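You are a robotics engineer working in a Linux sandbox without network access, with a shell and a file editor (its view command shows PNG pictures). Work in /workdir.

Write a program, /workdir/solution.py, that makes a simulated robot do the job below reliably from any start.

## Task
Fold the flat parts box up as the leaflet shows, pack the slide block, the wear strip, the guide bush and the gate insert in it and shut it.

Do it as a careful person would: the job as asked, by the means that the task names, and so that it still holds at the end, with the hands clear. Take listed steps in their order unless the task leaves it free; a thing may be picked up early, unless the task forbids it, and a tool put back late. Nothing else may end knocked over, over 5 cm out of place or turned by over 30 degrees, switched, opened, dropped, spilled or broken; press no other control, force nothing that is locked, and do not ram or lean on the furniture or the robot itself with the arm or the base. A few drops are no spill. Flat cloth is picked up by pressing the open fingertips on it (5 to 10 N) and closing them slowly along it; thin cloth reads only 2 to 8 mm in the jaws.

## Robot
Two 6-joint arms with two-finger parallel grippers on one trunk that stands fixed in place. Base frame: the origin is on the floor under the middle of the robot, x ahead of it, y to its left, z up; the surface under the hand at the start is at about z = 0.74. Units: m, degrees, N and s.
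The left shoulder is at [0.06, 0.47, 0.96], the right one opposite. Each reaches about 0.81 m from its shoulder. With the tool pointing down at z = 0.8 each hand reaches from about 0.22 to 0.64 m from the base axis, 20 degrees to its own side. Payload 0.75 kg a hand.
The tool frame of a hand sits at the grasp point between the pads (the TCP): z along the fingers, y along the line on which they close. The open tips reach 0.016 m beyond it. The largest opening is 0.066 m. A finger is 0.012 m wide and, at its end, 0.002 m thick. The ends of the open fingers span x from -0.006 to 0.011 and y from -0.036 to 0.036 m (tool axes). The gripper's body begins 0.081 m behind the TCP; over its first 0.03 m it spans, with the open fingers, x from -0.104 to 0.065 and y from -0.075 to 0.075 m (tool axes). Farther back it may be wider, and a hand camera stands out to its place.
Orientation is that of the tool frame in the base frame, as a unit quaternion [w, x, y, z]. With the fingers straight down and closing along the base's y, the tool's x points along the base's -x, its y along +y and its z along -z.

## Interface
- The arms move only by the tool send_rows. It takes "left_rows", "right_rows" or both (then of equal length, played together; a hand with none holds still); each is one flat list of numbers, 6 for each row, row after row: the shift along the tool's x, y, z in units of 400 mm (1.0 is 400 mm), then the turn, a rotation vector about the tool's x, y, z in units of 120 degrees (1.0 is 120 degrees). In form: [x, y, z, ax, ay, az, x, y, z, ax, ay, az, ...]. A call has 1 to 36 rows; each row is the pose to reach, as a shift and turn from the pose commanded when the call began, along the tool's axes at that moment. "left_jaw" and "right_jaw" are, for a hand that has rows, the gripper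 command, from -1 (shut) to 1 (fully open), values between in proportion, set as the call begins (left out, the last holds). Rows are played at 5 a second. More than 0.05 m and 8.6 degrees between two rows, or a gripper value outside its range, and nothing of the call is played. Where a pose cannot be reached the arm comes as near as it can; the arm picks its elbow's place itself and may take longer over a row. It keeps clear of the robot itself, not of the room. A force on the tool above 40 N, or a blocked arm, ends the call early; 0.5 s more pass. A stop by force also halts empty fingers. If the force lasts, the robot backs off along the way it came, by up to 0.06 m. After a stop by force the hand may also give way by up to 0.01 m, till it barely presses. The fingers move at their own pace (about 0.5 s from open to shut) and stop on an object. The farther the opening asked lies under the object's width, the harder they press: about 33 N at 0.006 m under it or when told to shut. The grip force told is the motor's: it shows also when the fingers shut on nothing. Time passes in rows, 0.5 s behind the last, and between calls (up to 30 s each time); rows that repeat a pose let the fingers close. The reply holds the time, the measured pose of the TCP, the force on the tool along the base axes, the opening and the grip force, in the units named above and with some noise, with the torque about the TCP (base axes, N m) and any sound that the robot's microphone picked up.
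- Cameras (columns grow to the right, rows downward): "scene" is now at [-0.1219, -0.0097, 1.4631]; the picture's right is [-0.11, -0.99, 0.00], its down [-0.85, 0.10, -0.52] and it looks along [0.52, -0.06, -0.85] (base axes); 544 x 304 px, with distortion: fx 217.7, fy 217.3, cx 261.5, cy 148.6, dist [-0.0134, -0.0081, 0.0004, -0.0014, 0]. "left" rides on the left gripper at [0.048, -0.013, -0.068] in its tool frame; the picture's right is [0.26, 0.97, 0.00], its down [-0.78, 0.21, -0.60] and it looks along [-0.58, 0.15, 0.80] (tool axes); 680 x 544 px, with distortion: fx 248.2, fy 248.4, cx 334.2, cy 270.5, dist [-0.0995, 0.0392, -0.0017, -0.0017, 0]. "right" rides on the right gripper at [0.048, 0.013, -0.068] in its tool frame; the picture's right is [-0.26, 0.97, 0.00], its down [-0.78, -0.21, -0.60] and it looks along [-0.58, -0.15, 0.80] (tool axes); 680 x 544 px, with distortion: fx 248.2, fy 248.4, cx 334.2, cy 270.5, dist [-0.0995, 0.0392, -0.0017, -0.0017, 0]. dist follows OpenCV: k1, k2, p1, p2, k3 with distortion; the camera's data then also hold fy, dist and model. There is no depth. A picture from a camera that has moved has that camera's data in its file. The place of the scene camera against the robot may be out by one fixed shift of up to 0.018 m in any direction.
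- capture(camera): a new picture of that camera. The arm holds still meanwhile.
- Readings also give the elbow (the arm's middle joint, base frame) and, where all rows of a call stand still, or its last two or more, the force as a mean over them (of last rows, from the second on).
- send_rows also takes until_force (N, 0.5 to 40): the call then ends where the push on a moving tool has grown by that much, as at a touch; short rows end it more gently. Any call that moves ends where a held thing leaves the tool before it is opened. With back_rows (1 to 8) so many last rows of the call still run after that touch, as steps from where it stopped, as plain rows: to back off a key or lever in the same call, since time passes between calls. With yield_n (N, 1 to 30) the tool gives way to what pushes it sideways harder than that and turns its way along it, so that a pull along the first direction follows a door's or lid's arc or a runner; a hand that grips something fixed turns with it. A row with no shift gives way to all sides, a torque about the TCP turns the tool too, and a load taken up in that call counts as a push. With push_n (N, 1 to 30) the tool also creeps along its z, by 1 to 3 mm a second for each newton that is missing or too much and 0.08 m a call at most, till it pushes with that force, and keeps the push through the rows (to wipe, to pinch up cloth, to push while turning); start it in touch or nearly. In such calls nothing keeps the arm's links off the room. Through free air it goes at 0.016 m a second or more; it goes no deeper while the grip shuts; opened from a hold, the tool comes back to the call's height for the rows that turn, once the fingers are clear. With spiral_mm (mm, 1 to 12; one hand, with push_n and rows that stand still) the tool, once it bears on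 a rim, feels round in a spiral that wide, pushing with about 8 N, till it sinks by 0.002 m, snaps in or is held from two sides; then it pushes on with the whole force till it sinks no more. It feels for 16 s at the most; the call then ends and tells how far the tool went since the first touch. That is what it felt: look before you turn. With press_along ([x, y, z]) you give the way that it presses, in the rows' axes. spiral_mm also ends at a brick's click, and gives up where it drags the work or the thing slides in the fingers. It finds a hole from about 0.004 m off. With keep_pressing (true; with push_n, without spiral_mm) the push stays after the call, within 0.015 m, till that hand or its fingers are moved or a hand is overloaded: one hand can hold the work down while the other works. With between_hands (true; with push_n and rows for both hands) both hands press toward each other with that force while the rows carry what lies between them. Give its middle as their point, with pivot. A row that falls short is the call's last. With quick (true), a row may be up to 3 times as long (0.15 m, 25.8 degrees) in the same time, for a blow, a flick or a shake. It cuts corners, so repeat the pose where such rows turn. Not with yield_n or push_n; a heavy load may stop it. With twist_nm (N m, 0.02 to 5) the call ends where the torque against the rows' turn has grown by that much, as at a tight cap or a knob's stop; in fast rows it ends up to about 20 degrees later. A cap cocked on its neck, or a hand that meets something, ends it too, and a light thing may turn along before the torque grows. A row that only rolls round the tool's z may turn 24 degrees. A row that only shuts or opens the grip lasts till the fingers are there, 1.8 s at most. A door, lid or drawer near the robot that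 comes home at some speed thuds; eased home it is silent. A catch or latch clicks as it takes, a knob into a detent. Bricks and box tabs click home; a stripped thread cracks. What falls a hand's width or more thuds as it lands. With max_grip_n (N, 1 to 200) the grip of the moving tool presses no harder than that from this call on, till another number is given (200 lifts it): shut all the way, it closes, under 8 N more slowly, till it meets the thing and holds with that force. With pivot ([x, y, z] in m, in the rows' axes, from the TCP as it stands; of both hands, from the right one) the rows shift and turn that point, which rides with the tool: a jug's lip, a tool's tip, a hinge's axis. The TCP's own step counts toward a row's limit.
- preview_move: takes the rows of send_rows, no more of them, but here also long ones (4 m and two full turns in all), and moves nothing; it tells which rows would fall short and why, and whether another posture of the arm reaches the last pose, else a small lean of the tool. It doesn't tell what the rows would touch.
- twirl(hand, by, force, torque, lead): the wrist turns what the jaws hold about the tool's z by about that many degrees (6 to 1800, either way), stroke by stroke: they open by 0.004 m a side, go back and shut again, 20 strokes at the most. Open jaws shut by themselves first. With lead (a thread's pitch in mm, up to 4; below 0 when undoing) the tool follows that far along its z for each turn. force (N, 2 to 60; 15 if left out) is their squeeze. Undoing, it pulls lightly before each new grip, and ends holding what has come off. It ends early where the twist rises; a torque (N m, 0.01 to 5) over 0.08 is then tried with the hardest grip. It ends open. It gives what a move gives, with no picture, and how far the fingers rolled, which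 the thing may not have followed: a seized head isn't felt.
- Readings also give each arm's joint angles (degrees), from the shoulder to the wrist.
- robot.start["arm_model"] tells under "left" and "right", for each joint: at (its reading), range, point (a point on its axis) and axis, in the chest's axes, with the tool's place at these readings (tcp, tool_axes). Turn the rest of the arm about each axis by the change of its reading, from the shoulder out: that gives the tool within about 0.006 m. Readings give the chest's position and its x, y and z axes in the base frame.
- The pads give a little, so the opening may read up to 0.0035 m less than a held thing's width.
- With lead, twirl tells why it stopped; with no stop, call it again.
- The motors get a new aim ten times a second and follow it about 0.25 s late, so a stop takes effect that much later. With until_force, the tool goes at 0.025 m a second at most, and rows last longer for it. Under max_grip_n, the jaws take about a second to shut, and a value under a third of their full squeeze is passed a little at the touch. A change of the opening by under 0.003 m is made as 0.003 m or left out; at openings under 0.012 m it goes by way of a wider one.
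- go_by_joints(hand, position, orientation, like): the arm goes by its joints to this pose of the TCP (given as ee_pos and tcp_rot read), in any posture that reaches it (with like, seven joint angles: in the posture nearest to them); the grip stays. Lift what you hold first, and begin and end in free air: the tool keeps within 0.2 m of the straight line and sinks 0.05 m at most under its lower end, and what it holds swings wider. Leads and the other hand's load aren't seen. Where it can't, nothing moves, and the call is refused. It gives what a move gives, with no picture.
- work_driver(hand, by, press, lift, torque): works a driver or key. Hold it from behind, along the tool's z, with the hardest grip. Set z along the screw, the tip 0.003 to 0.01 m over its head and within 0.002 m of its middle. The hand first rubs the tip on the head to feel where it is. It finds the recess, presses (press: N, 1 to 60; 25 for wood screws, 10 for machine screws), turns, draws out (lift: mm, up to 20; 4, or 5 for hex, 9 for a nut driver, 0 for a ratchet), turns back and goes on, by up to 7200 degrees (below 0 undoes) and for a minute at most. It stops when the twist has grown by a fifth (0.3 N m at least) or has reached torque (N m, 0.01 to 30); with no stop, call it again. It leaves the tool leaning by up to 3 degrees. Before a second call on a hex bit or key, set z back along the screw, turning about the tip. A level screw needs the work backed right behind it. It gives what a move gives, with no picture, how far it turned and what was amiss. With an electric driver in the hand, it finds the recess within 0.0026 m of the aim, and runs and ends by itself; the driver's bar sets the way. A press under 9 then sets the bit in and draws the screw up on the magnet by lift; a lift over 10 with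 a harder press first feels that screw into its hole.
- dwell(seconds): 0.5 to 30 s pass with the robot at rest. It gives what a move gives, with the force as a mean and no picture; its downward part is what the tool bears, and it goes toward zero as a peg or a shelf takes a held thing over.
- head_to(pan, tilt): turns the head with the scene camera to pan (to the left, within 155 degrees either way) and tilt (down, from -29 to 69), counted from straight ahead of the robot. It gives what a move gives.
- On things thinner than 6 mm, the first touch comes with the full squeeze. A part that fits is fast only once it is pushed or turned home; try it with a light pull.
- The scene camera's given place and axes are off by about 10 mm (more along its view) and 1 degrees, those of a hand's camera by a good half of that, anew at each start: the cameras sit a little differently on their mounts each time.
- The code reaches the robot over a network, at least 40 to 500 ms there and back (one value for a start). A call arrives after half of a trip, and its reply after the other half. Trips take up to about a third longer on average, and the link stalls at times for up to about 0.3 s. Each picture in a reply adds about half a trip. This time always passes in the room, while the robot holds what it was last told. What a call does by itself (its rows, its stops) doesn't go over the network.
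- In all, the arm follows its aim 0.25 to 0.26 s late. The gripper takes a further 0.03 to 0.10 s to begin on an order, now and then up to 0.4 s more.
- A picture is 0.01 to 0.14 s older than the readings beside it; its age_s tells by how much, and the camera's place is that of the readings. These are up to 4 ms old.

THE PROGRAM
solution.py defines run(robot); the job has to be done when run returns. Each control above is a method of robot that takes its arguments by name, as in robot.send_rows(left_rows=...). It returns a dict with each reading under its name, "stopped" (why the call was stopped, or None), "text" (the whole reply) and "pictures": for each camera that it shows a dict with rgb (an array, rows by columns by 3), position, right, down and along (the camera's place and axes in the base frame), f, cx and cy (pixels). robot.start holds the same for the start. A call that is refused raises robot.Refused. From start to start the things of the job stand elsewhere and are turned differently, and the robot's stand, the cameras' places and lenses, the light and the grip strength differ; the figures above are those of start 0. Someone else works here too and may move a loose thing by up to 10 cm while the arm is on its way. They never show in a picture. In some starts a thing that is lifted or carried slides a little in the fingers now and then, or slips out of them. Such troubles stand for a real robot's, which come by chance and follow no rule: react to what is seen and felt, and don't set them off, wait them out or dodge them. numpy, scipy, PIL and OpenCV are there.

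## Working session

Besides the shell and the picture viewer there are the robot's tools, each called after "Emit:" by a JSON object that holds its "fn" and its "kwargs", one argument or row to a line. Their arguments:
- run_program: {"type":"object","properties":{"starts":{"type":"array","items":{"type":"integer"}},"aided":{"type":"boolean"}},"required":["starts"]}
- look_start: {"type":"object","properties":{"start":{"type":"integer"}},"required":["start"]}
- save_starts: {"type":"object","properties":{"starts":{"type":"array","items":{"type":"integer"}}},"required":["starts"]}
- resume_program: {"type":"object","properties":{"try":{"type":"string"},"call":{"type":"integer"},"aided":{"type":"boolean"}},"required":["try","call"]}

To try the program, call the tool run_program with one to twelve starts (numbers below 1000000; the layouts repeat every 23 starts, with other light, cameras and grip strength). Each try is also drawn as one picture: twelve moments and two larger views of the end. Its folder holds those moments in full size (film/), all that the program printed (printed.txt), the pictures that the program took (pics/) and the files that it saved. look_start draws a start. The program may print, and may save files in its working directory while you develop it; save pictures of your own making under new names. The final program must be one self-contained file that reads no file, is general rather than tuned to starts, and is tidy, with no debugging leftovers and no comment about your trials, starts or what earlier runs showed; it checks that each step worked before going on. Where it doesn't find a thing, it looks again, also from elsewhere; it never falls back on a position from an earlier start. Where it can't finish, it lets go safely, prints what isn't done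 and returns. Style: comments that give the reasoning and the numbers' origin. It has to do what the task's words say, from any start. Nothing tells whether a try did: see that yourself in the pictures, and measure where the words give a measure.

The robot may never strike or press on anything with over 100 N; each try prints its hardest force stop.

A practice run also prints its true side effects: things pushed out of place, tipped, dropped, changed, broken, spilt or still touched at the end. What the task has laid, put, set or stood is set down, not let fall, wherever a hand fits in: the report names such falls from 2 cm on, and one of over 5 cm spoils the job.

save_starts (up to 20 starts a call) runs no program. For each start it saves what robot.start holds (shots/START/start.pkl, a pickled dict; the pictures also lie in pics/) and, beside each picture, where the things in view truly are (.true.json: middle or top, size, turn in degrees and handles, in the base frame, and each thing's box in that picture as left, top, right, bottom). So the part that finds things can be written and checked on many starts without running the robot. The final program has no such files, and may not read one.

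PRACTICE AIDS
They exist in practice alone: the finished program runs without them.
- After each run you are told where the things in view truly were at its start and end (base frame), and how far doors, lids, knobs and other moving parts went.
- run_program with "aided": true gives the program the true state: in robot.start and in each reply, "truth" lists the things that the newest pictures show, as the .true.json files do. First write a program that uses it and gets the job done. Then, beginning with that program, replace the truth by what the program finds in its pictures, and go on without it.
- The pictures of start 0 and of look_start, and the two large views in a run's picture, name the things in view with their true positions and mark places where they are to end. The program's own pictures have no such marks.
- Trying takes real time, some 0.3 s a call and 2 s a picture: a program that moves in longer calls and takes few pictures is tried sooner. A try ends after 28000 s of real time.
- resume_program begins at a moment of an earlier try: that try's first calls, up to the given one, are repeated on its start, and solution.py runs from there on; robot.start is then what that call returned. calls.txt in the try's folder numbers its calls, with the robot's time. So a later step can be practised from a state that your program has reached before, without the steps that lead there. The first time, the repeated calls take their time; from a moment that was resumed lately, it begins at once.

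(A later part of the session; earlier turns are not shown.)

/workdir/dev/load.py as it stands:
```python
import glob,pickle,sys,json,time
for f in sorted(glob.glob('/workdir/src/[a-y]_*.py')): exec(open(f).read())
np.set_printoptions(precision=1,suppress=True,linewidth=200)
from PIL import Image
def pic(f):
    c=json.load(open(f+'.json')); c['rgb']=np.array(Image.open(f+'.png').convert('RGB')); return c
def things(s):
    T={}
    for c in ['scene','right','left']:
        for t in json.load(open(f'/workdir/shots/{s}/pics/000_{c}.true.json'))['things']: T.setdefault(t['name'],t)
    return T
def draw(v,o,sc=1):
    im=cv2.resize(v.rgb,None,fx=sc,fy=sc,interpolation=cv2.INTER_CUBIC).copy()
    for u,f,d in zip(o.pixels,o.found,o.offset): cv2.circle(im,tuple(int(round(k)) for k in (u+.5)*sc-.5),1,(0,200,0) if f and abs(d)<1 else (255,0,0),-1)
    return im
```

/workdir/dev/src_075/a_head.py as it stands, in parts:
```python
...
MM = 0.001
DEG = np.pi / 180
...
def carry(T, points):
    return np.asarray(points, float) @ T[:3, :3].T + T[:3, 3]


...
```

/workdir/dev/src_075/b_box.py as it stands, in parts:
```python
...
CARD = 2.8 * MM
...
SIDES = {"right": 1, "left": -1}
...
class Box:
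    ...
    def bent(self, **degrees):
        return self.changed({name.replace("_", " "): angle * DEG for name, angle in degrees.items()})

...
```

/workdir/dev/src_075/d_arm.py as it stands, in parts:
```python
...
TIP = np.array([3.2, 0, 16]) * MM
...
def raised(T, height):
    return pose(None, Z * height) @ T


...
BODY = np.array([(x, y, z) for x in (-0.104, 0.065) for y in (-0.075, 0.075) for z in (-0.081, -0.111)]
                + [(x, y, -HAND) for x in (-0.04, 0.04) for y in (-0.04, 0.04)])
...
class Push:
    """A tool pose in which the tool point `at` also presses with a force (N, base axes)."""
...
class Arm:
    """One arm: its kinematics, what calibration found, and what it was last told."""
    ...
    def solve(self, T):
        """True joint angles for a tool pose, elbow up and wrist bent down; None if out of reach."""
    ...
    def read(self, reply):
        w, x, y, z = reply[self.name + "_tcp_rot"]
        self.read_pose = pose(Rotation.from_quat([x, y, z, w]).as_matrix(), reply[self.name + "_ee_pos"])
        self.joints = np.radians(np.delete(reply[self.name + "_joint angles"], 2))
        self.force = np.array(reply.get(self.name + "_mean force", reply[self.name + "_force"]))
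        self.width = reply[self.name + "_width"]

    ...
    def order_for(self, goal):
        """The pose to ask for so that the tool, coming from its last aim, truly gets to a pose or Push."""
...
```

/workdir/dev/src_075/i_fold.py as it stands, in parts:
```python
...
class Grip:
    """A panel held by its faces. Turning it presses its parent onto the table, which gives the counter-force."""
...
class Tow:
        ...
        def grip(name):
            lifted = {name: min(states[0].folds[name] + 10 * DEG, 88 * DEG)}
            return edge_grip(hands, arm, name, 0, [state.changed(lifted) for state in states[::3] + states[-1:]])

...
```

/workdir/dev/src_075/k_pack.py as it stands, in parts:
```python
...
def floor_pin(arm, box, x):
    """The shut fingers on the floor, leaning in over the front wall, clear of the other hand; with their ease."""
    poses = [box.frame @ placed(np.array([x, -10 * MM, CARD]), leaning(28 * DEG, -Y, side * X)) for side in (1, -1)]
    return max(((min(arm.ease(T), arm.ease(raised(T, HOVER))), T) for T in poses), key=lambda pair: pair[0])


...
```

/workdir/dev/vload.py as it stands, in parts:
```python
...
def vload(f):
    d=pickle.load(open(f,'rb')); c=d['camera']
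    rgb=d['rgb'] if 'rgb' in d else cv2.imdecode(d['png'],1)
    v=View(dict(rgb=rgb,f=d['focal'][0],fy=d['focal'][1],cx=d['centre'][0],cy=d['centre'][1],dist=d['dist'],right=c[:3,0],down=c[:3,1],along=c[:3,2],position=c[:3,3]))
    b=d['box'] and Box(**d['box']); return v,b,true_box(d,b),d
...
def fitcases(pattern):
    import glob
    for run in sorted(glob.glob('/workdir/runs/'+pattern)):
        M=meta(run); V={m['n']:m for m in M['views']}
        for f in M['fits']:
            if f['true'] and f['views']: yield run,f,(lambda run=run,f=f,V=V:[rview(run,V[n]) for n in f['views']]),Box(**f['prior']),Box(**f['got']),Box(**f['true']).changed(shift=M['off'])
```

```bash
cd /workdir; dev/show.py 75:1,10,15,7 8 8 | cut -c1-170
```

```text
== 075_start1
STEP 8 roll the front wall and lock its tabs call 378 t=632 real 1229
 slide to [370 -210 y-150] R
 seen 381 fit 0.85 err -1 -1 0 | [405 -228 y-146]
 grip 1.8 [-0.2 -1.2 0.4] seen 393 fit 0.89 err -1 -1 -0 | [371.9 -210.8 y-150.0]
 pump front
 seen 414 fit 0.86 doubt 0 err -0 -0 0 WT-4 | [407 -251 y-146] RS=85 FW=18 WT=4
 slide to [360 -170 y-83] RS
 seen 417 fit 0.85 err 0 0 0 WT-4 | [407 -251 y-146]
 grip 1.8 [0.4 -0.1 2.7] seen 433 fit 0.89 err 0 -0 0 WT-4 | [360.9 -172.8 y-84.0]
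 roll
 seen 436 fit 0.89 err -0 -0 0 WT-4 | [360 -172 y-84]
 grip 1.8 [-0.1 -0. -1. ] seen 448 fit 0.92 err -0 -1 0 WT-4 | [360.9 -171.8 y-83.0]
 [364 -167 743 y-81 t1] FW=34 LBE=90 B[-111 31] A[-45 35] w66 [-0 -4. -0]
 [365 -167 741 y-80 t0] LS=92 FW=80 RFE=88 LFE=89 B[-72 56] A[-16 92. ] w66 [-1 -6 -0]
 seen 462 fit 0.83 err -0 -0 -0 WT-4 | [367 -170 y-80]
 [366 -167 741 y-80 t0] FW=90 WT=6 IW=74 RFE=90 B[-68 59] A[-23 89] w53 [-1 -6 -0]
 [367 -167 741 y-80 t0] IW=81 B[-66 59] A[-30 83] w43 [-2 -6 -0]
 [367 -167 741 y-80 t0] WT=8 IW=85 B[-65 59] A[-38 77] w32 [-2 -6 -0]
 [367 -167 741 y-80 t0] FW=85 WT=10 IW=108 B[-68 59] A[-34 61] w33 [-2 -6 -0]
 [367 -167 741 y-80 t0] RS=87 FW=90 WT=14 IW=131 B[-58 50] A[-37 51] w20 [-2 -6 -0]
 STOP 1, the hardest at 44 N / stopped in row 2 (right hand): the force on the tool passed its limit at 44 N ; 
 MISHAP stopped in row 2 (right hand): the force on the tool passed its limit at 44 N ; 
 seen 483 fit 0.78 doubt 0 err 1 1 -0 WT+12 IW-7 LS+3 WRONG | [369 -171 y-79] RS=85 LS=83 FW=52 WT=16 IW=74 LBE=86 RFE=85 LFE=87
 CHEAT fit 0.82
 roll
 grip 1.8 [0.6 0.1 -1.5] seen 498 fit 0.84 err -2 -1 0 | [369.9 -170.8 y-78.0]
 [367 -167 741 y-77 t0] LS=79 LBE=89 B[-104 38] A[-38 49] w66 [2 -1 -1]
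 [368 -165 742 y-77 t0] LS=92 FW=82 RFE=88 LFE=89 B[-75 51] A[-19 86. ] w66 [3 -3 -0]
 [368 -165 741 y-76 t0] B[-79 51] A[-32 80] w55 [3 -4 0]
 [369 -166 741 y-76 t0] LBE=91 B[-78 51] A[-40 75] w44 [3 -4 0]
 [369 -166 741 y-76 t0] B[-78 51] A[-48 69] w34 [3 -4 0]
 [369 -165 741 y-76 t0] WT=21 IW=101 B[-79 46] A[-44 47] w34 [3 -5. 0]
 [369 -165 741 y-76 t0] RS=89 FW=90 WT=27 IW=130 RFE=90 B[-74 32. ] A[-54 32] w20 [3 -5. 0]
 [368 -165 741 y-76 t0] WT=42 IW=128 B[-72 21] A[-58 21] w14 [3 -5 0]
 [368 -165 741 y-76 t0] WT=57 IW=122 B[-72 18] A[-63 18] w8 [3 -5 0]
 pressed [369 -165 742 y-77 t1] WT=60 IW=120 LBE=86 8 [0 -2 23] [0 -2 -1]
 eased [369 -164 742 y-77 t0] 8 [1 -5 23] [0 -3 -1]
 slid [369 -164 742 y-77 t0] WT=67 IW=113 B[-71. 17] A[-62 17] w8 [2 -7 20] [-6 -5 30]
 opened [369 -164 742 y-77 t0] WT=70 IW=108 B[-72 26] A[-60. 26] w12 [1 -3 24]
 eased [369 -164 742 y-77 t0] 9 [1 -3. 25] [0 -4 -0]
 slid [369 -164 742 y-77 t0] B[-72 8] A[-62 8] w10 [2. -4. 25] [-2 0 11. ]
 opened [369 -164 742 y-77 t0] B[-72 27] A[-59 27] w12 [1 -3 25]
 eased [369 -163 742 y-77 t0] 9 [0 -3 25] [0 -4 -0]
 slid [369 -164 742 y-77 t0] B[-72. 9] A[-61 10. ] w10 [1 -3 26. ] [-1 0. 12]
 opened [369 -163 742 y-77 t0] B[-72 26] A[-60 26] w12 [1 -3. 25]
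 pressed [368 -162 742 y-77 t0] LS=88 WT=65 IW=115 8 [1 -5 20] [3 -2 -0]
 eased [368 -162 742 y-77 t1] 8 [2 -5 21] [3 -2 -0]
 SOUND 567 heard: click, click
 slid [367 -162 742 y-77 t0] WT=83 IW=98 B[-73 7] A[-64 7] w9 [3 -5 22] [1. 2 6]
 opened [367 -161 742 y-77 t0] B[-72 27] A[-60 27] w11 [2 -6 21]
 seen 580 fit 0.85 doubt 0 err 0 0 -1 WT-46 IW-23 WRONG | [370 -165 y-76]
 CHEAT fit 0.86
== 075_start10
STEP 8 roll the front wall and lock its tabs call 396 t=531 real 1000
 pump front
 seen 417 fit 0.88 doubt 0 err 1 0 0 | [405 -305 y-148] FW=18
 slide to [360 -170 y-83] RS
 seen 420 fit 0.87 err 1 0 0 | [405 -305 y-148]
 grip 2.0 [0.1 -0.7 -0.6] seen 436 fit 0.93 err 1 1 -0 | [360.7 -173.4 y-84.0]
 roll
 grip 2.0 [1.1 -0.3 -1.5] seen 448 fit 0.92 err 0 -0 1 | [358.7 -174.4 y-84.0]
 [365 -170 745 y-82 t2] LS=86 FW=34 LBE=86 LFE=82 B[-109 33] A[-43 37] w66 [-2 -2 -0]
 [368 -169 741 y-81 t0] RS=81 LS=92 FW=77 RFE=87 LFE=89 B[-71 57. ] A[-15 92] w66 [-3 -7 -0]
 seen 462 fit 0.87 err -1 -1 1 FW+3 WT-4 LBE-3 | [369 -170 y-81]
 [369 -170 741 y-80 t0] FW=89 WT=7 IW=74 LBE=88 RFE=89 B[-67 60] A[-22 89] w53 [-3 -7 -0]
 [369 -170 741 y-80 t0] B[-65. 60] A[-29 83] w42 [-3 -7 -0]
 [369 -170 741 y-80 t0] IW=77 B[-64 60] A[-37 78. ] w32 [-3 -7 -0]
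 [369 -170 741 y-80 t0] FW=85 IW=96 B[-69. 60] A[-34 62] w34 [-3 -7 -0]
 STOP 1, the hardest at 40 N / stopped in row 4 (right hand): the force on the tool passed its limit at 40 N ; 
 MISHAP stopped in row 4 (right hand): the force on the tool passed its limit at 40 N ; 
 seen 481 fit 0.80 doubt 0 err 0 -0 0 RFE+4 | [385 -167 y-79] LS=82 FW=51 WT=4 IW=69 LBE=83 RFE=82 LFE=84
 slide to [360 -170 y-83] RS
 seen 484 fit 0.84 err 0 -0 0 RFE+3 | [385 -167 y-79]
 grip 2.0 [0.6 -0.8 -2.1] seen 499 fit 0.90 err -1 -1 0 | [363.7 -168.4 y-84.0]
 roll
 grip 2.0 [-1. -1.1 1. ] seen 511 fit 0.85 err -1 -0 0 | [363.7 -168.4 y-83.0]
 [362 -167 741 y-83 t0] RS=83 LBE=86 B[-105. 38] A[-39 47] w66 [0 -2. 0]
 [363 -166 742 y-82 t0] RS=81 LS=92 FW=86 RFE=89 LFE=90 B[-72 52] A[-16 87] w66 [1 -6 1]
 seen 522 fit 0.78 err 0 0 1 FW-4 | [364 -167 y-82]
 [364 -166 742 y-81 t0] B[-73 52] A[-26 81] w55 [1 -6 1]
 [364 -166 741 y-81 t0] LBE=88 B[-73 51] A[-36. 74] w44 [1 -6 1]
 [364 -166 741 y-81 t0] FW=89 B[-71 50] A[-43 69] w34 [1 -6 1]
 [364 -166 741 y-81 t0] RS=85 FW=86 WT=8 IW=113 B[-78 46] A[-44 46] w34 [1 -6 1]
 STOP 1, the hardest at 40 N / stopped in row 4 (right hand): the held thing left the tool; 
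 MISHAP stopped in row 4 (right hand): the held thing left the tool; 
 STOP 1, the hardest at 40 N / stopped in row 1 (right hand): the held thing left the tool; 
 seen 542 fit 0.79 doubt 0 err 1 1 -0 FW+38 WT+28 RFE+5 LFE+4 WRONG | [379 -174 y-79] RS=83 LS=82 FW=52 IW=78 LBE=83 RFE=83 LFE=84
 CHEAT fit 0.83
 slide to [360 -170 y-83] RS
 seen 545 fit 0.84 err 0 -1 -0 | [379 -174 y-79]
 grip 2.0 [-1. -1.2 1.7] seen 557 fit 0.88 err -1 -1 -0 | [358.7 -170.4 y-83.0]
 roll
 grip 2.0 [0.4 -0.2 0.8] seen 570 fit 0.84 err -1 -1 0 | [356.7 -169.4 y-82.0]
 [355 -168 742 y-82 t0] LBE=86 B[-103 39] A[-38 50] w66 [2 -1 0]
 [357 -168 742 y-81 t1] RS=81 LS=92 FW=86 RFE=89 LFE=90 B[-72 52] A[-16 87] w66 [2 -4 0]
 seen 584 fit 0.81 err -1 -1 0 FW-4 | [358 -168 y-81]
 [357 -168 742 y-81 t1] B[-73 52] A[-27. 82] w55 [2 -5 1. ]
 [357 -167 741 y-81 t0] B[-74 51] A[-36 75. ] w44 [2 -5 1]
 [358 -167 741 y-80 t0] B[-73 50] A[-44 69] w33 [2 -5 1]
 [358 -167 741 y-80 t0] RS=85 WT=10 IW=111 LBE=88 B[-78 46] A[-44 47] w33 [2 -5 1]
 [358 -167 741 y-80 t0] RS=88 FW=90 WT=16 IW=132 B[-71 34] A[-50 34] w20 [3. -5 1]
 [358 -167 741 y-80 t0] WT=41 IW=127 B[-70 22] A[-56 22] w13 [2 -5 1]
 [358 -167 741 y-80 t0] WT=53 IW=124 B[-70 20] A[-61 20] w9 [3. -5 1]
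 pressed [359 -168 742 y-81 t1] WT=60 IW=119 LBE=84 8 [2 -5 21] [0 -0 -1]
 eased [359 -167 742 y-81 t1] WT=65 IW=115 8 [1 -5 21] [0 -1 -0]
 slid [358 -167 742 y-81 t0] WT=70 IW=110 B[-71 7] A[-62 7] w9 [1 -4 22] [0 1 8. ]
 opened [359 -166 742 y-81 t0] IW=108 B[-70 27] A[-57 27] w12 [1 -4 23]
 eased [359 -166 742 y-80 t0] 9 [1 -4. 24. ] [0 -2 -0]
 slid [359 -166 742 y-81 t0] B[-69 8] A[-59 8] w10 [1 -4 23] [-6 -2 16]
 opened [360 -165 742 y-80 t0] B[-68 27] A[-56 27] w11 [2 -5. 24]
 eased [360 -165 742 y-80 t0] 9 [1 -3 24] [0 -2 -0]
 slid [359 -165 742 y-80 t0] B[-69 9] A[-58 9] w10 [1 -2 24] [-2 -0 10]
 opened [359 -166 744 y-81 t1] B[-70 22] A[-59 22] w10 [0 -0 28]
 pressed [359 -165 742 y-81 t1] LS=88 WT=72 8 [0 0 23] [1 -2 -0]
 eased [359 -165 743 y-81 t1] WT=76 IW=104 9 [0 -1 21] [2. -2 0]
 SOUND 632 heard: click, click
 slid [358 -164 742 y-81 t0] WT=83 IW=98 B[-70 8. ] A[-61 8] w9 [0 -1 23. ] [-2. -0 9. ]
 opened [358 -164 742 y-81 t0] B[-70 27] A[-58 28. ] w12 [0. -1 23]
 seen 645 fit 0.91 doubt 0 err 1 0 0 | [359 -165 y-81]
== 075_start15
STEP 8 roll the front wall and lock its tabs call 363 t=626 real 1266
 slide to [325 -165 y-155] R
 seen 366 fit 0.87 err -0 0 1 | [367 -163 y-150]
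 grip 2.0 [-0.2 -0.7 -1.1] seen 382 fit 0.90 err 1 0 -0 | [325.4 -165.5 y-155.0]
 pump front
 seen 402 fit 0.90 doubt 0 err -0 0 -0 WT-4 | [353 -197 y-150] FW=19
 slide to [360 -170 y-83] RS
 route room 3 of 3
 seen 405 fit 0.89 err 0 1 -0 WT-4 | [353 -197 y-150]
 route room 2 of 2
 grip 2.0 [1.6 -1.9 -1.4] seen 421 fit 0.91 err 0 -0 0 WT-3 | [363.4 -169.5 y-84.0]
 roll
 seen 424 fit 0.92 err 0 -1 0 WT-3 | [363 -169 y-84]
 grip 2.0 [-0.1 0.6 -0.7] seen 433 fit 0.95 err 1 -2 0 WT-3 | [363.4 -168.5 y-83.0]
 [373 -174 745 y-81 t2] FW=36 LBE=89 B[-111. 33] A[-45 37] w66 [0 -2 -0]
 [375 -172 741 y-80 t0] RS=81 LS=92 FW=80 LBE=91 RFE=88 B[-72 56] A[-16 92. ] w66 [-0 -6 0]
 seen 443 fit 0.84 err 1 -2 0 WT-3 | [370 -166 y-80]
 [376 -172 741 y-79 t0] FW=87 WT=5 LFE=90 B[-70 59] A[-25 89] w53 [-0 -6 0]
 [376 -172 741 y-79 t0] IW=89 B[-66 59] A[-31 82] w42 [-0 -6 0]
 [376 -172 741 y-79 t0] WT=7 IW=98 B[-66 58] A[-39 77] w33 [-0 -6 0]
 [376 -172 741 y-79 t0] RS=83 FW=84 RFE=95 B[-68 60] A[-34 61] w34 [-0 -6 0]
 STOP 1, the hardest at 44 N / stopped in row 4 (right hand): the force on the tool passed its limit at 44 N ; 
 MISHAP stopped in row 4 (right hand): the force on the tool passed its limit at 44 N ; 
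 seen 462 fit 0.90 doubt 0 err 0 -1 0 RFE+4 | [382 -166 y-78] RS=85 LS=85 FW=52 WT=4 IW=74 LBE=85 RFE=83 LFE=88
 slide to [360 -170 y-83] RS
 seen 465 fit 0.90 err 0 -1 0 RFE+3 | [382 -166 y-78]
 grip 2.0 [2.1 -0.4 2.3] seen 478 fit 0.91 err 1 -1 0 | [359.4 -168.5 y-83.0]
 roll
 grip 2.0 [-1.2 -0.6 2. ] seen 490 fit 0.85 err -0 -2 -0 | [359.4 -167.5 y-82.0]
 [364 -173 741 y-82 t0] LS=82 LBE=88 B[-103 37] A[-38 48] w66 [1 -0 1]
 [366 -173 742 y-81 t0] RS=83 LS=92 FW=86 LBE=90 RFE=89 LFE=90 B[-72. 51] A[-16. 86] w66 [1 -3 2]
 seen 500 fit 0.77 err 6 -2 1 | [361 -167 y-81]
 [367 -173 741 y-80 t0] FW=90 B[-75 50] A[-29. 79] w55 [1 -4 2]
 [370 -173 741 y-79 t0] B[-72 50] A[-36 74] w43 [0 -5 2]
 [371 -173 741 y-79 t0] FW=88 B[-73 50] A[-44 68] w33 [0 -5 2]
 [371 -173 741 y-79 t0] RS=87 FW=84 WT=8 IW=115 LBE=92 B[-79 46] A[-46. 46] w33 [0 -6. 2]
 [371 -173 741 y-79 t0] RS=89 FW=90 WT=14 IW=138 B[-71 33] A[-52 33] w19 [0 -6. 2]
 [371 -173 741 y-79 t0] WT=33 IW=131 B[-70 25] A[-55 25] w15 [0 -6 2]
 [371 -173 741 y-79 t0] WT=49 IW=126 B[-70 22] A[-60 22] w10 [0 -6 2]
 pressed [373 -171 742 y-80 t1] WT=60 IW=120 LBE=86 8 [-1 -1 22] [2 -1 -0]
 eased [373 -171 742 y-80 t0] WT=68 IW=112 9 [-0 -1 22] [2 -2 0]
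 SOUND 526 heard: click, click
 slid [372 -171 742 y-80 t0] WT=82 IW=99 B[-71 8] A[-61 8] w9 [0. -2 23] [-0 1 9. ]
 opened [373 -170 742 y-80 t0] B[-69 27] A[-57 27] w12 [0 -1 24. ]
 seen 539 fit 0.91 doubt 0 err 2 0 -0 | [368 -163 y-79]
== 075_start7
STEP 8 roll the front wall and lock its tabs call 397 t=621 real 1127
 pump front
 seen 418 fit 0.92 doubt 0 err -0 -0 0 WT-3 | [396 -302 y-147] FW=21 WT=4
 tight stand 0.99
 slide to [345 -185 y-73] RS
 seen 421 fit 0.93 err 0 0 0 WT-3 | [396 -302 y-147]
 grip 1.9 [0.2 -0.2 -0.5] seen 437 fit 0.96 err -0 -0 1 FW+3 WT-3 | [347.9 -187.7 y-74.0]
 roll
 seen 440 fit 0.96 err -0 -0 1 WT-3 | [347 -187 y-74]
 grip 1.9 [-0.6 -0.2 0.2] seen 450 fit 0.96 err -0 -1 0 WT-3 | [347.9 -186.7 y-73.0]
 [351 -189 741 y-72 t0] LS=81 FW=41 B[-111 32] A[-45 35] w65 [0 -1 0. ]
 [354 -187 742 y-71 t0] LS=92 FW=80 RFE=87 LFE=89 B[-74 51] A[-18 85] w65 [-0 -4 0]
 seen 461 fit 0.82 err -2 -2 1 WT-3 | [353 -184 y-71]
 [356 -188 741 y-70 t0] FW=85 LBE=89 B[-73 53] A[-27 83] w55 [-0 -4 0]
 [356 -188 741 y-70 t0] B[-74 51] A[-37. 74] w44 [-0 -5. 0]
 [357 -188 741 y-70 t0] IW=72 B[-74 50] A[-45 69] w34 [-0 -5 0]
 [356 -187 741 y-70 t0] RS=87 FW=82 WT=9 IW=114 RFE=89 B[-78 46] A[-44 46] w34 [-0. -5 0]
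 [356 -187 741 y-70 t0] RS=90 FW=90 WT=13 IW=138 B[-71 32] A[-50 33] w20 [0 -5 0]
 [355 -187 741 y-70 t0] WT=29 IW=133 B[-70. 26] A[-53 26] w16 [0 -5 0]
 [355 -187 741 y-70 t0] WT=46 IW=127 B[-69 22] A[-58 22] w11 [0 -5 0]
 pressed [357 -186 742 y-71 t1] WT=59 IW=120 LBE=86 8 [4. -9 18] [1 -5 0]
 eased [357 -186 742 y-71 t0] WT=66 IW=114 9 [4 -10 17] [1 -6 0]
 slid [356 -186 742 y-71 t0] WT=70 IW=110 B[-70 7] A[-60 7] w9 [4 -9 20. ] [-2 0 9]
 opened [357 -185 742 y-71 t0] RS=88 IW=108 B[-68 26. ] A[-56 26] w12 [3 -8 20. ]
 eased [357 -184 742 y-70 t0] WT=72 8 [3. -7 21. ] [1 -7 1]
 SOUND 495 heard: click, click
 slid [357 -183 742 y-70 t0] WT=81 IW=100 B[-67 15] A[-58 15] w9 [3 -8 19] [-8. -3 28]
 opened [357 -183 742 y-70 t0] B[-67 26] A[-55 26] w11 [2 -7 20]
 seen 508 fit 0.86 doubt 0 err -1 -3 1 RS-5 | [356 -181 y-70]
```

```bash
cd /workdir; for s in 1 10 15 17 19 20 22 4 5 6 7 9; do dev/show.py 75:$s 8 8 | python3 -c "
import sys,re
o=[];k=0
for l in sys.stdin:
    if l.startswith('=='): o.append(l.strip()[7:])
    if l.startswith(' roll'): o.append('\n   roll:');k=0
    m=re.search(r'B\[ ?(-?\d+)\.? +(\d+)',l)
    if m and l.startswith(' [') :
        k+=1
        if k in(2,5,6,7,9): o.append('(%s %s)'%(m[1],m[2]))
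    if 'STOP' in l: o.append('STOP'+('f' if 'limit' in l else 'h'))
    if 'SOUND' in l: o.append(l.split(':')[-1].strip())
    if l.startswith(' pressed'): o.append('P')
    if l.startswith(' slid '): o.append('s')
    if 'WRONG' in l: o.append('WRONG')
print(*o)"; done
```

```text
start1 
   roll: (-72 56) (-65 59) (-68 59) (-58 50) STOPf WRONG 
   roll: (-75 51) (-78 51) (-79 46) (-74 32) (-72 18) P s s s P click, click s WRONG
start10 
   roll: (-71 57) (-64 60) (-69 60) STOPf 
   roll: (-72 52) (-71 50) (-78 46) STOPh STOPh WRONG 
   roll: (-72 52) (-73 50) (-78 46) (-71 34) (-70 20) P s s s P click, click s
start15 
   roll: (-72 56) (-66 58) (-68 60) STOPf 
   roll: (-72 51) (-73 50) (-79 46) (-71 33) (-70 22) P click, click s
start17 STOPf 
   roll: (-72 51) (-73 51) (-78 47) (-73 33) (-70 21) P s s s P s s s P click, click s
start19 
   roll: (-73 52) (-70 57) (-71 59) STOPf 
   roll: (-72 51) (-77 50) (-80 46) (-73 33) (-69 23) P s click, click s
start20 
   roll: (-72 56) (-69 58) (-72 56) STOPf 
   roll: (-73 50) (-74 50) (-78 47) (-72 35) (-72 19) P s click, click s
start22 
   roll: (-72 51) (-74 49) (-77 47) (-70 32) (-68 22) P s s s P click, click s
start4 
   roll: (-72 51) (-70 56) (-67 58) STOPf 
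   roll: (-73 51) (-73 49) (-79 45) (-70 32) (-69 21) P s s click, click
start5 
   roll: (-74 52) (-73 55) (-73 57) STOPf 
   roll: (-71 51) (-73 50) (-78 47) (-71 33) (-69 23) P s s s P click, click s
start6 STOPf STOPf 
   roll: (-71 57) (-67 56) (-74 53) STOPf 
   roll: (-72 50) (-74 50) (-79 46) (-73 33) (-70 21) P s click, click
start7 
   roll: (-74 51) (-74 50) (-78 46) (-71 32) (-69 22) P s click, click s
start9 
   roll: (-73 52) (-74 51) (-78 46) (-72 35) (-72 19) P s s s P STOPf P s s click, click
```

```bash
cd /workdir; dev/show.py 75:10,7 12 12 | cut -c1-220; dev/show.py 75:22 1 1 | cut -c1-200|head -12;  dev/show.py 75:20 12 12 | cut -c1-200; grep -n "robot's body" -B3 runs/075_start10/calls.txt | cut -c1-300 | head -20; head -c 600 runs/075_start10/calls.txt
```

```text
== 075_start10
STEP 12 raise the back wall call 855 t=1110 real 2117
 slide to [330 -100 y-155] R
 seen 858 fit 0.90 err 0 -1 0 | [333 -150 y-160]
 grip 2.0 [1.5 2.2 2.2] seen 871 fit 0.86 err 2 -1 1 | [327.7 -99.4 y-156.0]
 lift
 STOP left hand out of reach, approached as far as the arm can: row 6 (row 6: the arm would meet the robot's body; short by 0.016 m and 1 degrees) / 1, the hardest at 40 N
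 MISHAP out of reach
 seen 886 fit 0.91 doubt 2 err 0 -2 1 | [327 -99 y-156]
 lift
 STOP left hand out of reach, approached as far as the arm can: row 6 (row 6: the arm would meet the robot's body; short by 0.016 m and 1 degrees) / 1, the hardest at 40 N
 MISHAP out of reach
 seen 901 fit 0.91 doubt 2 err 0 -2 1 | [327 -99 y-156]
 lift
 STOP left hand out of reach, approached as far as the arm can: row 6 (row 6: the arm would meet the robot's body; short by 0.017 m and 1 degrees) / 1, the hardest at 40 N
 MISHAP out of reach
 seen 916 fit 0.92 doubt 2 err 0 -2 1 | [327 -99 y-156]
GAVE UP raise the back wall the back wall does not come up
END FAILED t=1202 real 2261 [326 -98 742 y-156 t0] RS=89 RBE=82 LBE=83 FLAP=56 RW=85 LW=93
== 075_start7
STEP 12 raise the back wall call 708 t=1092 real 2006
 slide to [330 -115 y-155] R
 seen 711 fit 0.89 err -0 -0 0 | [328 -149 y-159]
 grip 1.9 [0.1 -2. -0.3] seen 727 fit 0.90 err -0 -0 0 | [332.9 -118.7 y-155.0]
 lift
 grip 1.9 [0.2 -0.5 1.4] [334 -121 742 y-155 t0] LID=7 [-1.2 3.8 5.6] gap 110
 [334 -120 741 y-155 t0] BW=83 RBE=89 LBE=89 LID=5 [-2 4 0] gap 44
 [334 -120 741 y-155 t0] BW=46 RBE=85 LBE=87 [-0 -0 1] gap 106
 seen 753 fit 0.88 doubt 1 err -1 -1 0 | [332 -117 y-155] BW=32
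 lift
 STOP left hand out of reach, approached as far as the arm can: row 3 (row 3: the arm would meet the robot's body; short by 0.004 m and 1 degrees)
 MISHAP out of reach
 seen 769 fit 0.89 doubt 1 err -1 -0 1 | [332 -115 y-156]
 lift
 STOP left hand out of reach, approached as far as the arm can: row 3 (row 3: the arm would meet the robot's body; short by 0.009 m and 1 degrees)
 MISHAP out of reach
 seen 785 fit 0.89 doubt 1 err -1 -0 1 | [333 -114 y-156]
GAVE UP raise the back wall the back wall does not come up
END FAILED t=1217 real 2213 [335 -117 741 y-156 t0] RS=89 BW=32 RBE=85 LBE=86 RFE=90 FLAP=57 RW=90 LW=90
== 075_start22
STEP 1 raise the right side call 68 t=96 real 205
 slide to [335 -300 y-66]
 drag [116. -96.] 0.02
 STOP right hand out of reach, approached as far as the arm can: row 6 (row 6: the arm would meet the robot's body; short by 0.015 m and 2 degrees)
 MISHAP out of reach
 slide to [335 -300 y-66]
 drag [116. -96.] 0.08
 pump right side
 seen 115 fit 0.97 doubt 1 err -0 -0 -0 | [321 -234 y-74]
 pump right side
 seen 137 fit 0.99 doubt 1 err -1 -1 1 | [317 -201 y-81] RS=27
== 075_start20
STEP 12 raise the back wall call 763 t=1024 real 2147
 slide to [330 -100 y-155] R
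 seen 766 fit 0.92 err 0 -2 -0 WT-4 IW+3 | [333 -153 y-159]
 grip 1.9 [-1.5 0.3 -1.1] seen 782 fit 0.91 err -0 -1 -1 WT-4 IW+3 | [331.8 -98.8 y-155.0]
 lift
 seen 785 fit 0.93 err -0 -1 -1 WT-4 IW+3 | [331 -98 y-155]
 grip 1.9 [-0.2 -0.5 -1.8] [330 -99 741 y-155 t0] RBE=84 LBE=86 LID=6 [-0.7 2.9 3.1] gap 110
 [330 -98 741 y-155 t0] BW=83 RBE=89 LBE=89 [-1 3 0] gap 41
 [330 -98 741 y-155 t0] RBE=85 LBE=86 [0. -0 -0] gap 106
 seen 810 fit 0.92 doubt 1 err 0 -1 -1 WT-4 IW+3 | [331 -98 y-155] LS=90 BW=31 RBE=83
 lift
 seen 813 fit 0.91 err -0 -1 -1 WT-4 IW+3 | [331 -98 y-155]
 grip 1.9 [0.3 0.6 2.1] [329 -98 741 y-155 t0] BW=44 RBE=85 [-0.2 2. 2.2] gap 109
 [330 -98 741 y-155 t0] BW=85 RBE=89 LBE=89 LID=4 LW=90 [-2. 4 0] gap 45
 [330 -98 741 y-155 t0] BW=45 RBE=86 LBE=86 [-0 0 1] gap 106
 seen 836 fit 0.90 doubt 1 err 1 -1 -1 WT-4 IW+3 | [330 -97 y-155] BW=35 RBE=84
 lift
 seen 839 fit 0.90 err 1 -1 -1 WT-4 IW+3 | [330 -97 y-155]
 grip 1.9 [0.7 1.2 0.7] [329 -98 741 y-156 t0] LID=2 [-0.2 3.1 2.2] gap 110
 [329 -98 741 y-156 t0] BW=85 RBE=89 LBE=89 LID=4 [-1 4 0] gap 44
 [330 -98 741 y-155 t0] RBE=85 LBE=86 LID=2 [-0 2. 1] gap 107
 seen 862 fit 0.91 doubt 1 err 1 -2 0 WT-4 IW+3 | [330 -96 y-156] BW=36
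1 1.5 s go_by_joints
2 2.9 s go_by_joints
3 4.3 s head_to
4 4.4 s capture
5 7.5 s go_by_joints
6 8.3 s send_rows
7 8.3 s capture
8 15.2 s go_by_joints
9 16.0 s send_rows
10 16.0 s capture
11 18.5 s go_by_joints
12 19.2 s send_rows
13 19.3 s capture
14 22.6 s go_by_joints
15 23.3 s send_rows
16 23.4 s capture
17 25.4 s go_by_joints
18 26.2 s send_rows
19 26.2 s capture
20 29.3 s go_by_joints
21 30.1 s send_rows
22 30.1 s capture
23 32.5 s go_by_joints
24 33.3 s send_rows
25 33.3 s capture
26 35.8 s go_by_joints
27 36.6 s send_rows
28 36.6 s capture
29 40.8 s go_by_joints
30 41.5 s send_rows
31 
```

```bash
cd /workdir; cat > /tmp/c4.py <<'E'
exec(open('/workdir/dev/vload.py').read())
import zlib
for s in (10,7,20,1,15,17,19,22,4,5,6,9):
    run=f'/workdir/runs/075_start{s}'; d=pickle.loads(zlib.decompress(open(run+'/step12.ck','rb').read()))
    class H: pass
    hands=H(); hands.left,hands.right=Arm('left'),Arm('right')
    for a,v in zip((hands.left,hands.right),d['arms']): vars(a).update(v)
    left=hands.left
    def holds(box):
        states = [box] + [box.bent(back=back, lid=0) for back in (45, 89)]
        choice = [(Grip(hands, hands.right, side + " wing", np.array([107 * s, 174, 0]) * MM + Z * CARD / 2, -s * X - Y, states), *floor_pin(left, box, -52 * MM * s)) for side, s in SIDES.items()]
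        return max(((min(grip.ease, ease), grip, pin) for grip, ease, pin in choice), key=lambda each: each[0])
    seen=set()
    for r,f,vs,prior,got,true in fitcases(f'075_start{s}'):
        if f['unsure'].get('back')==(0,60):
            e,g,pin=holds(prior); left.lead[:]=0; left.aim_joints=None; O=left.order_for(Push(raised(pin,-MM),-Z*10))
            B=carry(pin,BODY); BO=carry(O,BODY); k=BO[:,0].argmin()
            print(s,g.name,'ease %.0f'%(e/DEG),'tip',carry(pin,TIP)/MM,'x axis',(pin[:3,0]*10),'minx true %.0f'%(B[:,0].min()/MM),'order',BO[k]/MM,k,'q',left.solve(pin)/DEG)
E
python3 /tmp/c4.py
```

```text
10 left wing ease 11 tip [ 277.4 -113.3  742.8] x axis [-3.7  8.  -4.7] minx true 162 order [147.9 -31.3 812.5] 5 q [70.3 51.8 71.2 -4.7 29.1  8.4]
10 left wing ease 10 tip [ 276.5 -114.   742.8] x axis [-3.7  8.  -4.7] minx true 161 order [146.8 -32.3 812.5] 5 q [70.5 51.9 71.1 -4.9 29.2  8.8]
10 left wing ease 10 tip [ 276.6 -113.7  742.8] x axis [-3.7  8.  -4.7] minx true 161 order [147.  -31.8 812.5] 5 q [70.4 51.8 71.2 -4.8 29.2  8.7]
7 left wing ease 12 tip [ 281.2 -132.2  742.8] x axis [-3.7  8.  -4.7] minx true 165 order [160.4 -55.6 819.6] 5 q [70.7 55.5 63.5 -4.9 33.2  9.1]
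7 left wing ease 12 tip [ 280.8 -132.   742.8] x axis [-3.8  8.  -4.7] minx true 164 order [159.7 -55.8 819.6] 5 q [70.8 55.5 63.6 -5.1 33.1  9.5]
7 left wing ease 12 tip [ 280.7 -129.   742.8] x axis [-3.7  8.  -4.7] minx true 165 order [160.1 -52.1 819.6] 5 q [70.6 54.9 64.9 -4.8 32.5  8.9]
20 left wing ease 12 tip [ 280.2 -112.6  742.8] x axis [-3.6  8.  -4.7] minx true 165 order [168.6 -30.5 828.9] 5 q [70.  51.9 71.1 -4.2 29.2  7.6]
20 left wing ease 12 tip [ 280.2 -112.7  742.8] x axis [-3.7  8.  -4.7] minx true 165 order [168.6 -30.7 828.9] 5 q [70.  51.9 71.1 -4.3 29.2  7.7]
20 left wing ease 12 tip [ 280.  -111.4  742.8] x axis [-3.6  8.  -4.7] minx true 165 order [168.5 -29.2 828.9] 5 q [70.  51.6 71.6 -4.2 28.9  7.5]
1 left wing ease 11 tip [ 278.  -114.5  742.8] x axis [-3.7  8.  -4.7] minx true 162 order [160.7 -39.8 829. ] 5 q [70.4 52.1 70.7 -5.  29.4  9. ]
1 left wing ease 11 tip [ 278.  -114.5  742.8] x axis [-3.7  8.  -4.7] minx true 162 order [160.4 -40.3 829. ] 5 q [70.4 52.1 70.7 -5.3 29.5  9.5]
15 left wing ease 11 tip [ 278.7 -113.2  742.8] x axis [-3.7  8.  -4.7] minx true 163 order [164.9 -47.7 831.9] 5 q [70.2 51.9 71.1 -4.8 29.2  8.6]
15 left wing ease 11 tip [ 278.7 -110.6  742.8] x axis [-3.8  8.  -4.7] minx true 162 order [164.5 -45.9 831.9] 5 q [70.2 51.4 72.  -5.2 28.8  9.3]
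17 left wing ease 11 tip [ 278.4 -112.2  742.8] x axis [-3.7  8.  -4.7] minx true 162 order [159.6 -39.3 826.3] 5 q [70.2 51.7 71.5 -5.  29.   8.9]
17 left wing ease 11 tip [ 278.1 -111.6  742.8] x axis [-3.8  8.  -4.7] minx true 162 order [158.8 -39.4 826.3] 5 q [70.3 51.6 71.7 -5.4 28.9  9.6]
19 left wing ease 10 tip [ 277.  -144.5  742.8] x axis [-3.7  8.  -4.7] minx true 161 order [162.7 -61.3 823.3] 5 q [71.5 57.7 58.9 -5.2 35.6  9.9]
19 left wing ease 10 tip [ 276.8 -143.1  742.8] x axis [-3.7  8.  -4.7] minx true 161 order [162.4 -60.  823.3] 5 q [71.5 57.4 59.6 -5.3 35.3 10.1]
22 left wing ease 12 tip [ 279.8 -113.   742.8] x axis [-3.6  8.  -4.7] minx true 164 order [163.5 -38.2 826.1] 5 q [70.  51.9 71.  -4.3 29.2  7.7]
22 left wing ease 12 tip [ 279.5 -112.4  742.8] x axis [-3.7  8.  -4.7] minx true 164 order [162.7 -38.3 826.1] 5 q [70.1 51.8 71.2 -4.7 29.1  8.3]
22 left wing ease 12 tip [ 279.3 -111.1  742.8] x axis [-3.7  8.  -4.7] minx true 163 order [162.3 -37.2 826.1] 5 q [70.1 51.6 71.7 -4.8 28.9  8.6]
4 left wing ease 12 tip [ 279.9 -114.7  742.8] x axis [-3.7  8.  -4.7] minx true 164 order [162.7 -37.9 824.1] 5 q [70.1 52.2 70.4 -4.6 29.6  8.2]
4 left wing ease 12 tip [ 279.7 -113.9  742.8] x axis [-3.7  8.  -4.7] minx true 164 order [162.2 -37.5 824.1] 5 q [70.2 52.1 70.7 -4.8 29.4  8.6]
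5 left wing ease 16 tip [ 264.1 -129.5  742.8] x axis [-0.9  8.8 -4.7] minx true 178 order [176.2 -16.4 828.8] 5 q [ 68.8  54.4  65.9  13.3  33.3 -25. ]
5 left wing ease 16 tip [ 264.  -129.   742.8] x axis [-0.9  8.8 -4.7] minx true 178 order [175.5 -16.4 828.8] 5 q [ 68.8  54.3  66.1  13.1  33.1 -24.5]
6 left wing ease 11 tip [ 278.7 -129.2  742.8] x axis [-3.7  8.  -4.7] minx true 163 order [159.4 -55.1 826.4] 5 q [70.8 54.7 65.1 -4.7 32.3  8.7]
6 left wing ease 12 tip [ 278.7 -127.9  742.8] x axis [-3.7  8.  -4.7] minx true 163 order [159.5 -53.7 826.3] 5 q [70.7 54.5 65.6 -4.7 32.1  8.6]
9 left wing ease 15 tip [ 276.9 -131.9  742.8] x axis [-2.4  8.5 -4.7] minx true 174 order [172.9 -31.8 824.1] 5 q [69.4 55.1 64.3  4.4 32.7 -8.1]
9 left wing ease 15 tip [ 276.6 -130.9  742.8] x axis [-2.4  8.5 -4.7] minx true 173 order [172.  -31.5 824.1] 5 q [69.5 54.9 64.7  4.  32.5 -7.4]
```

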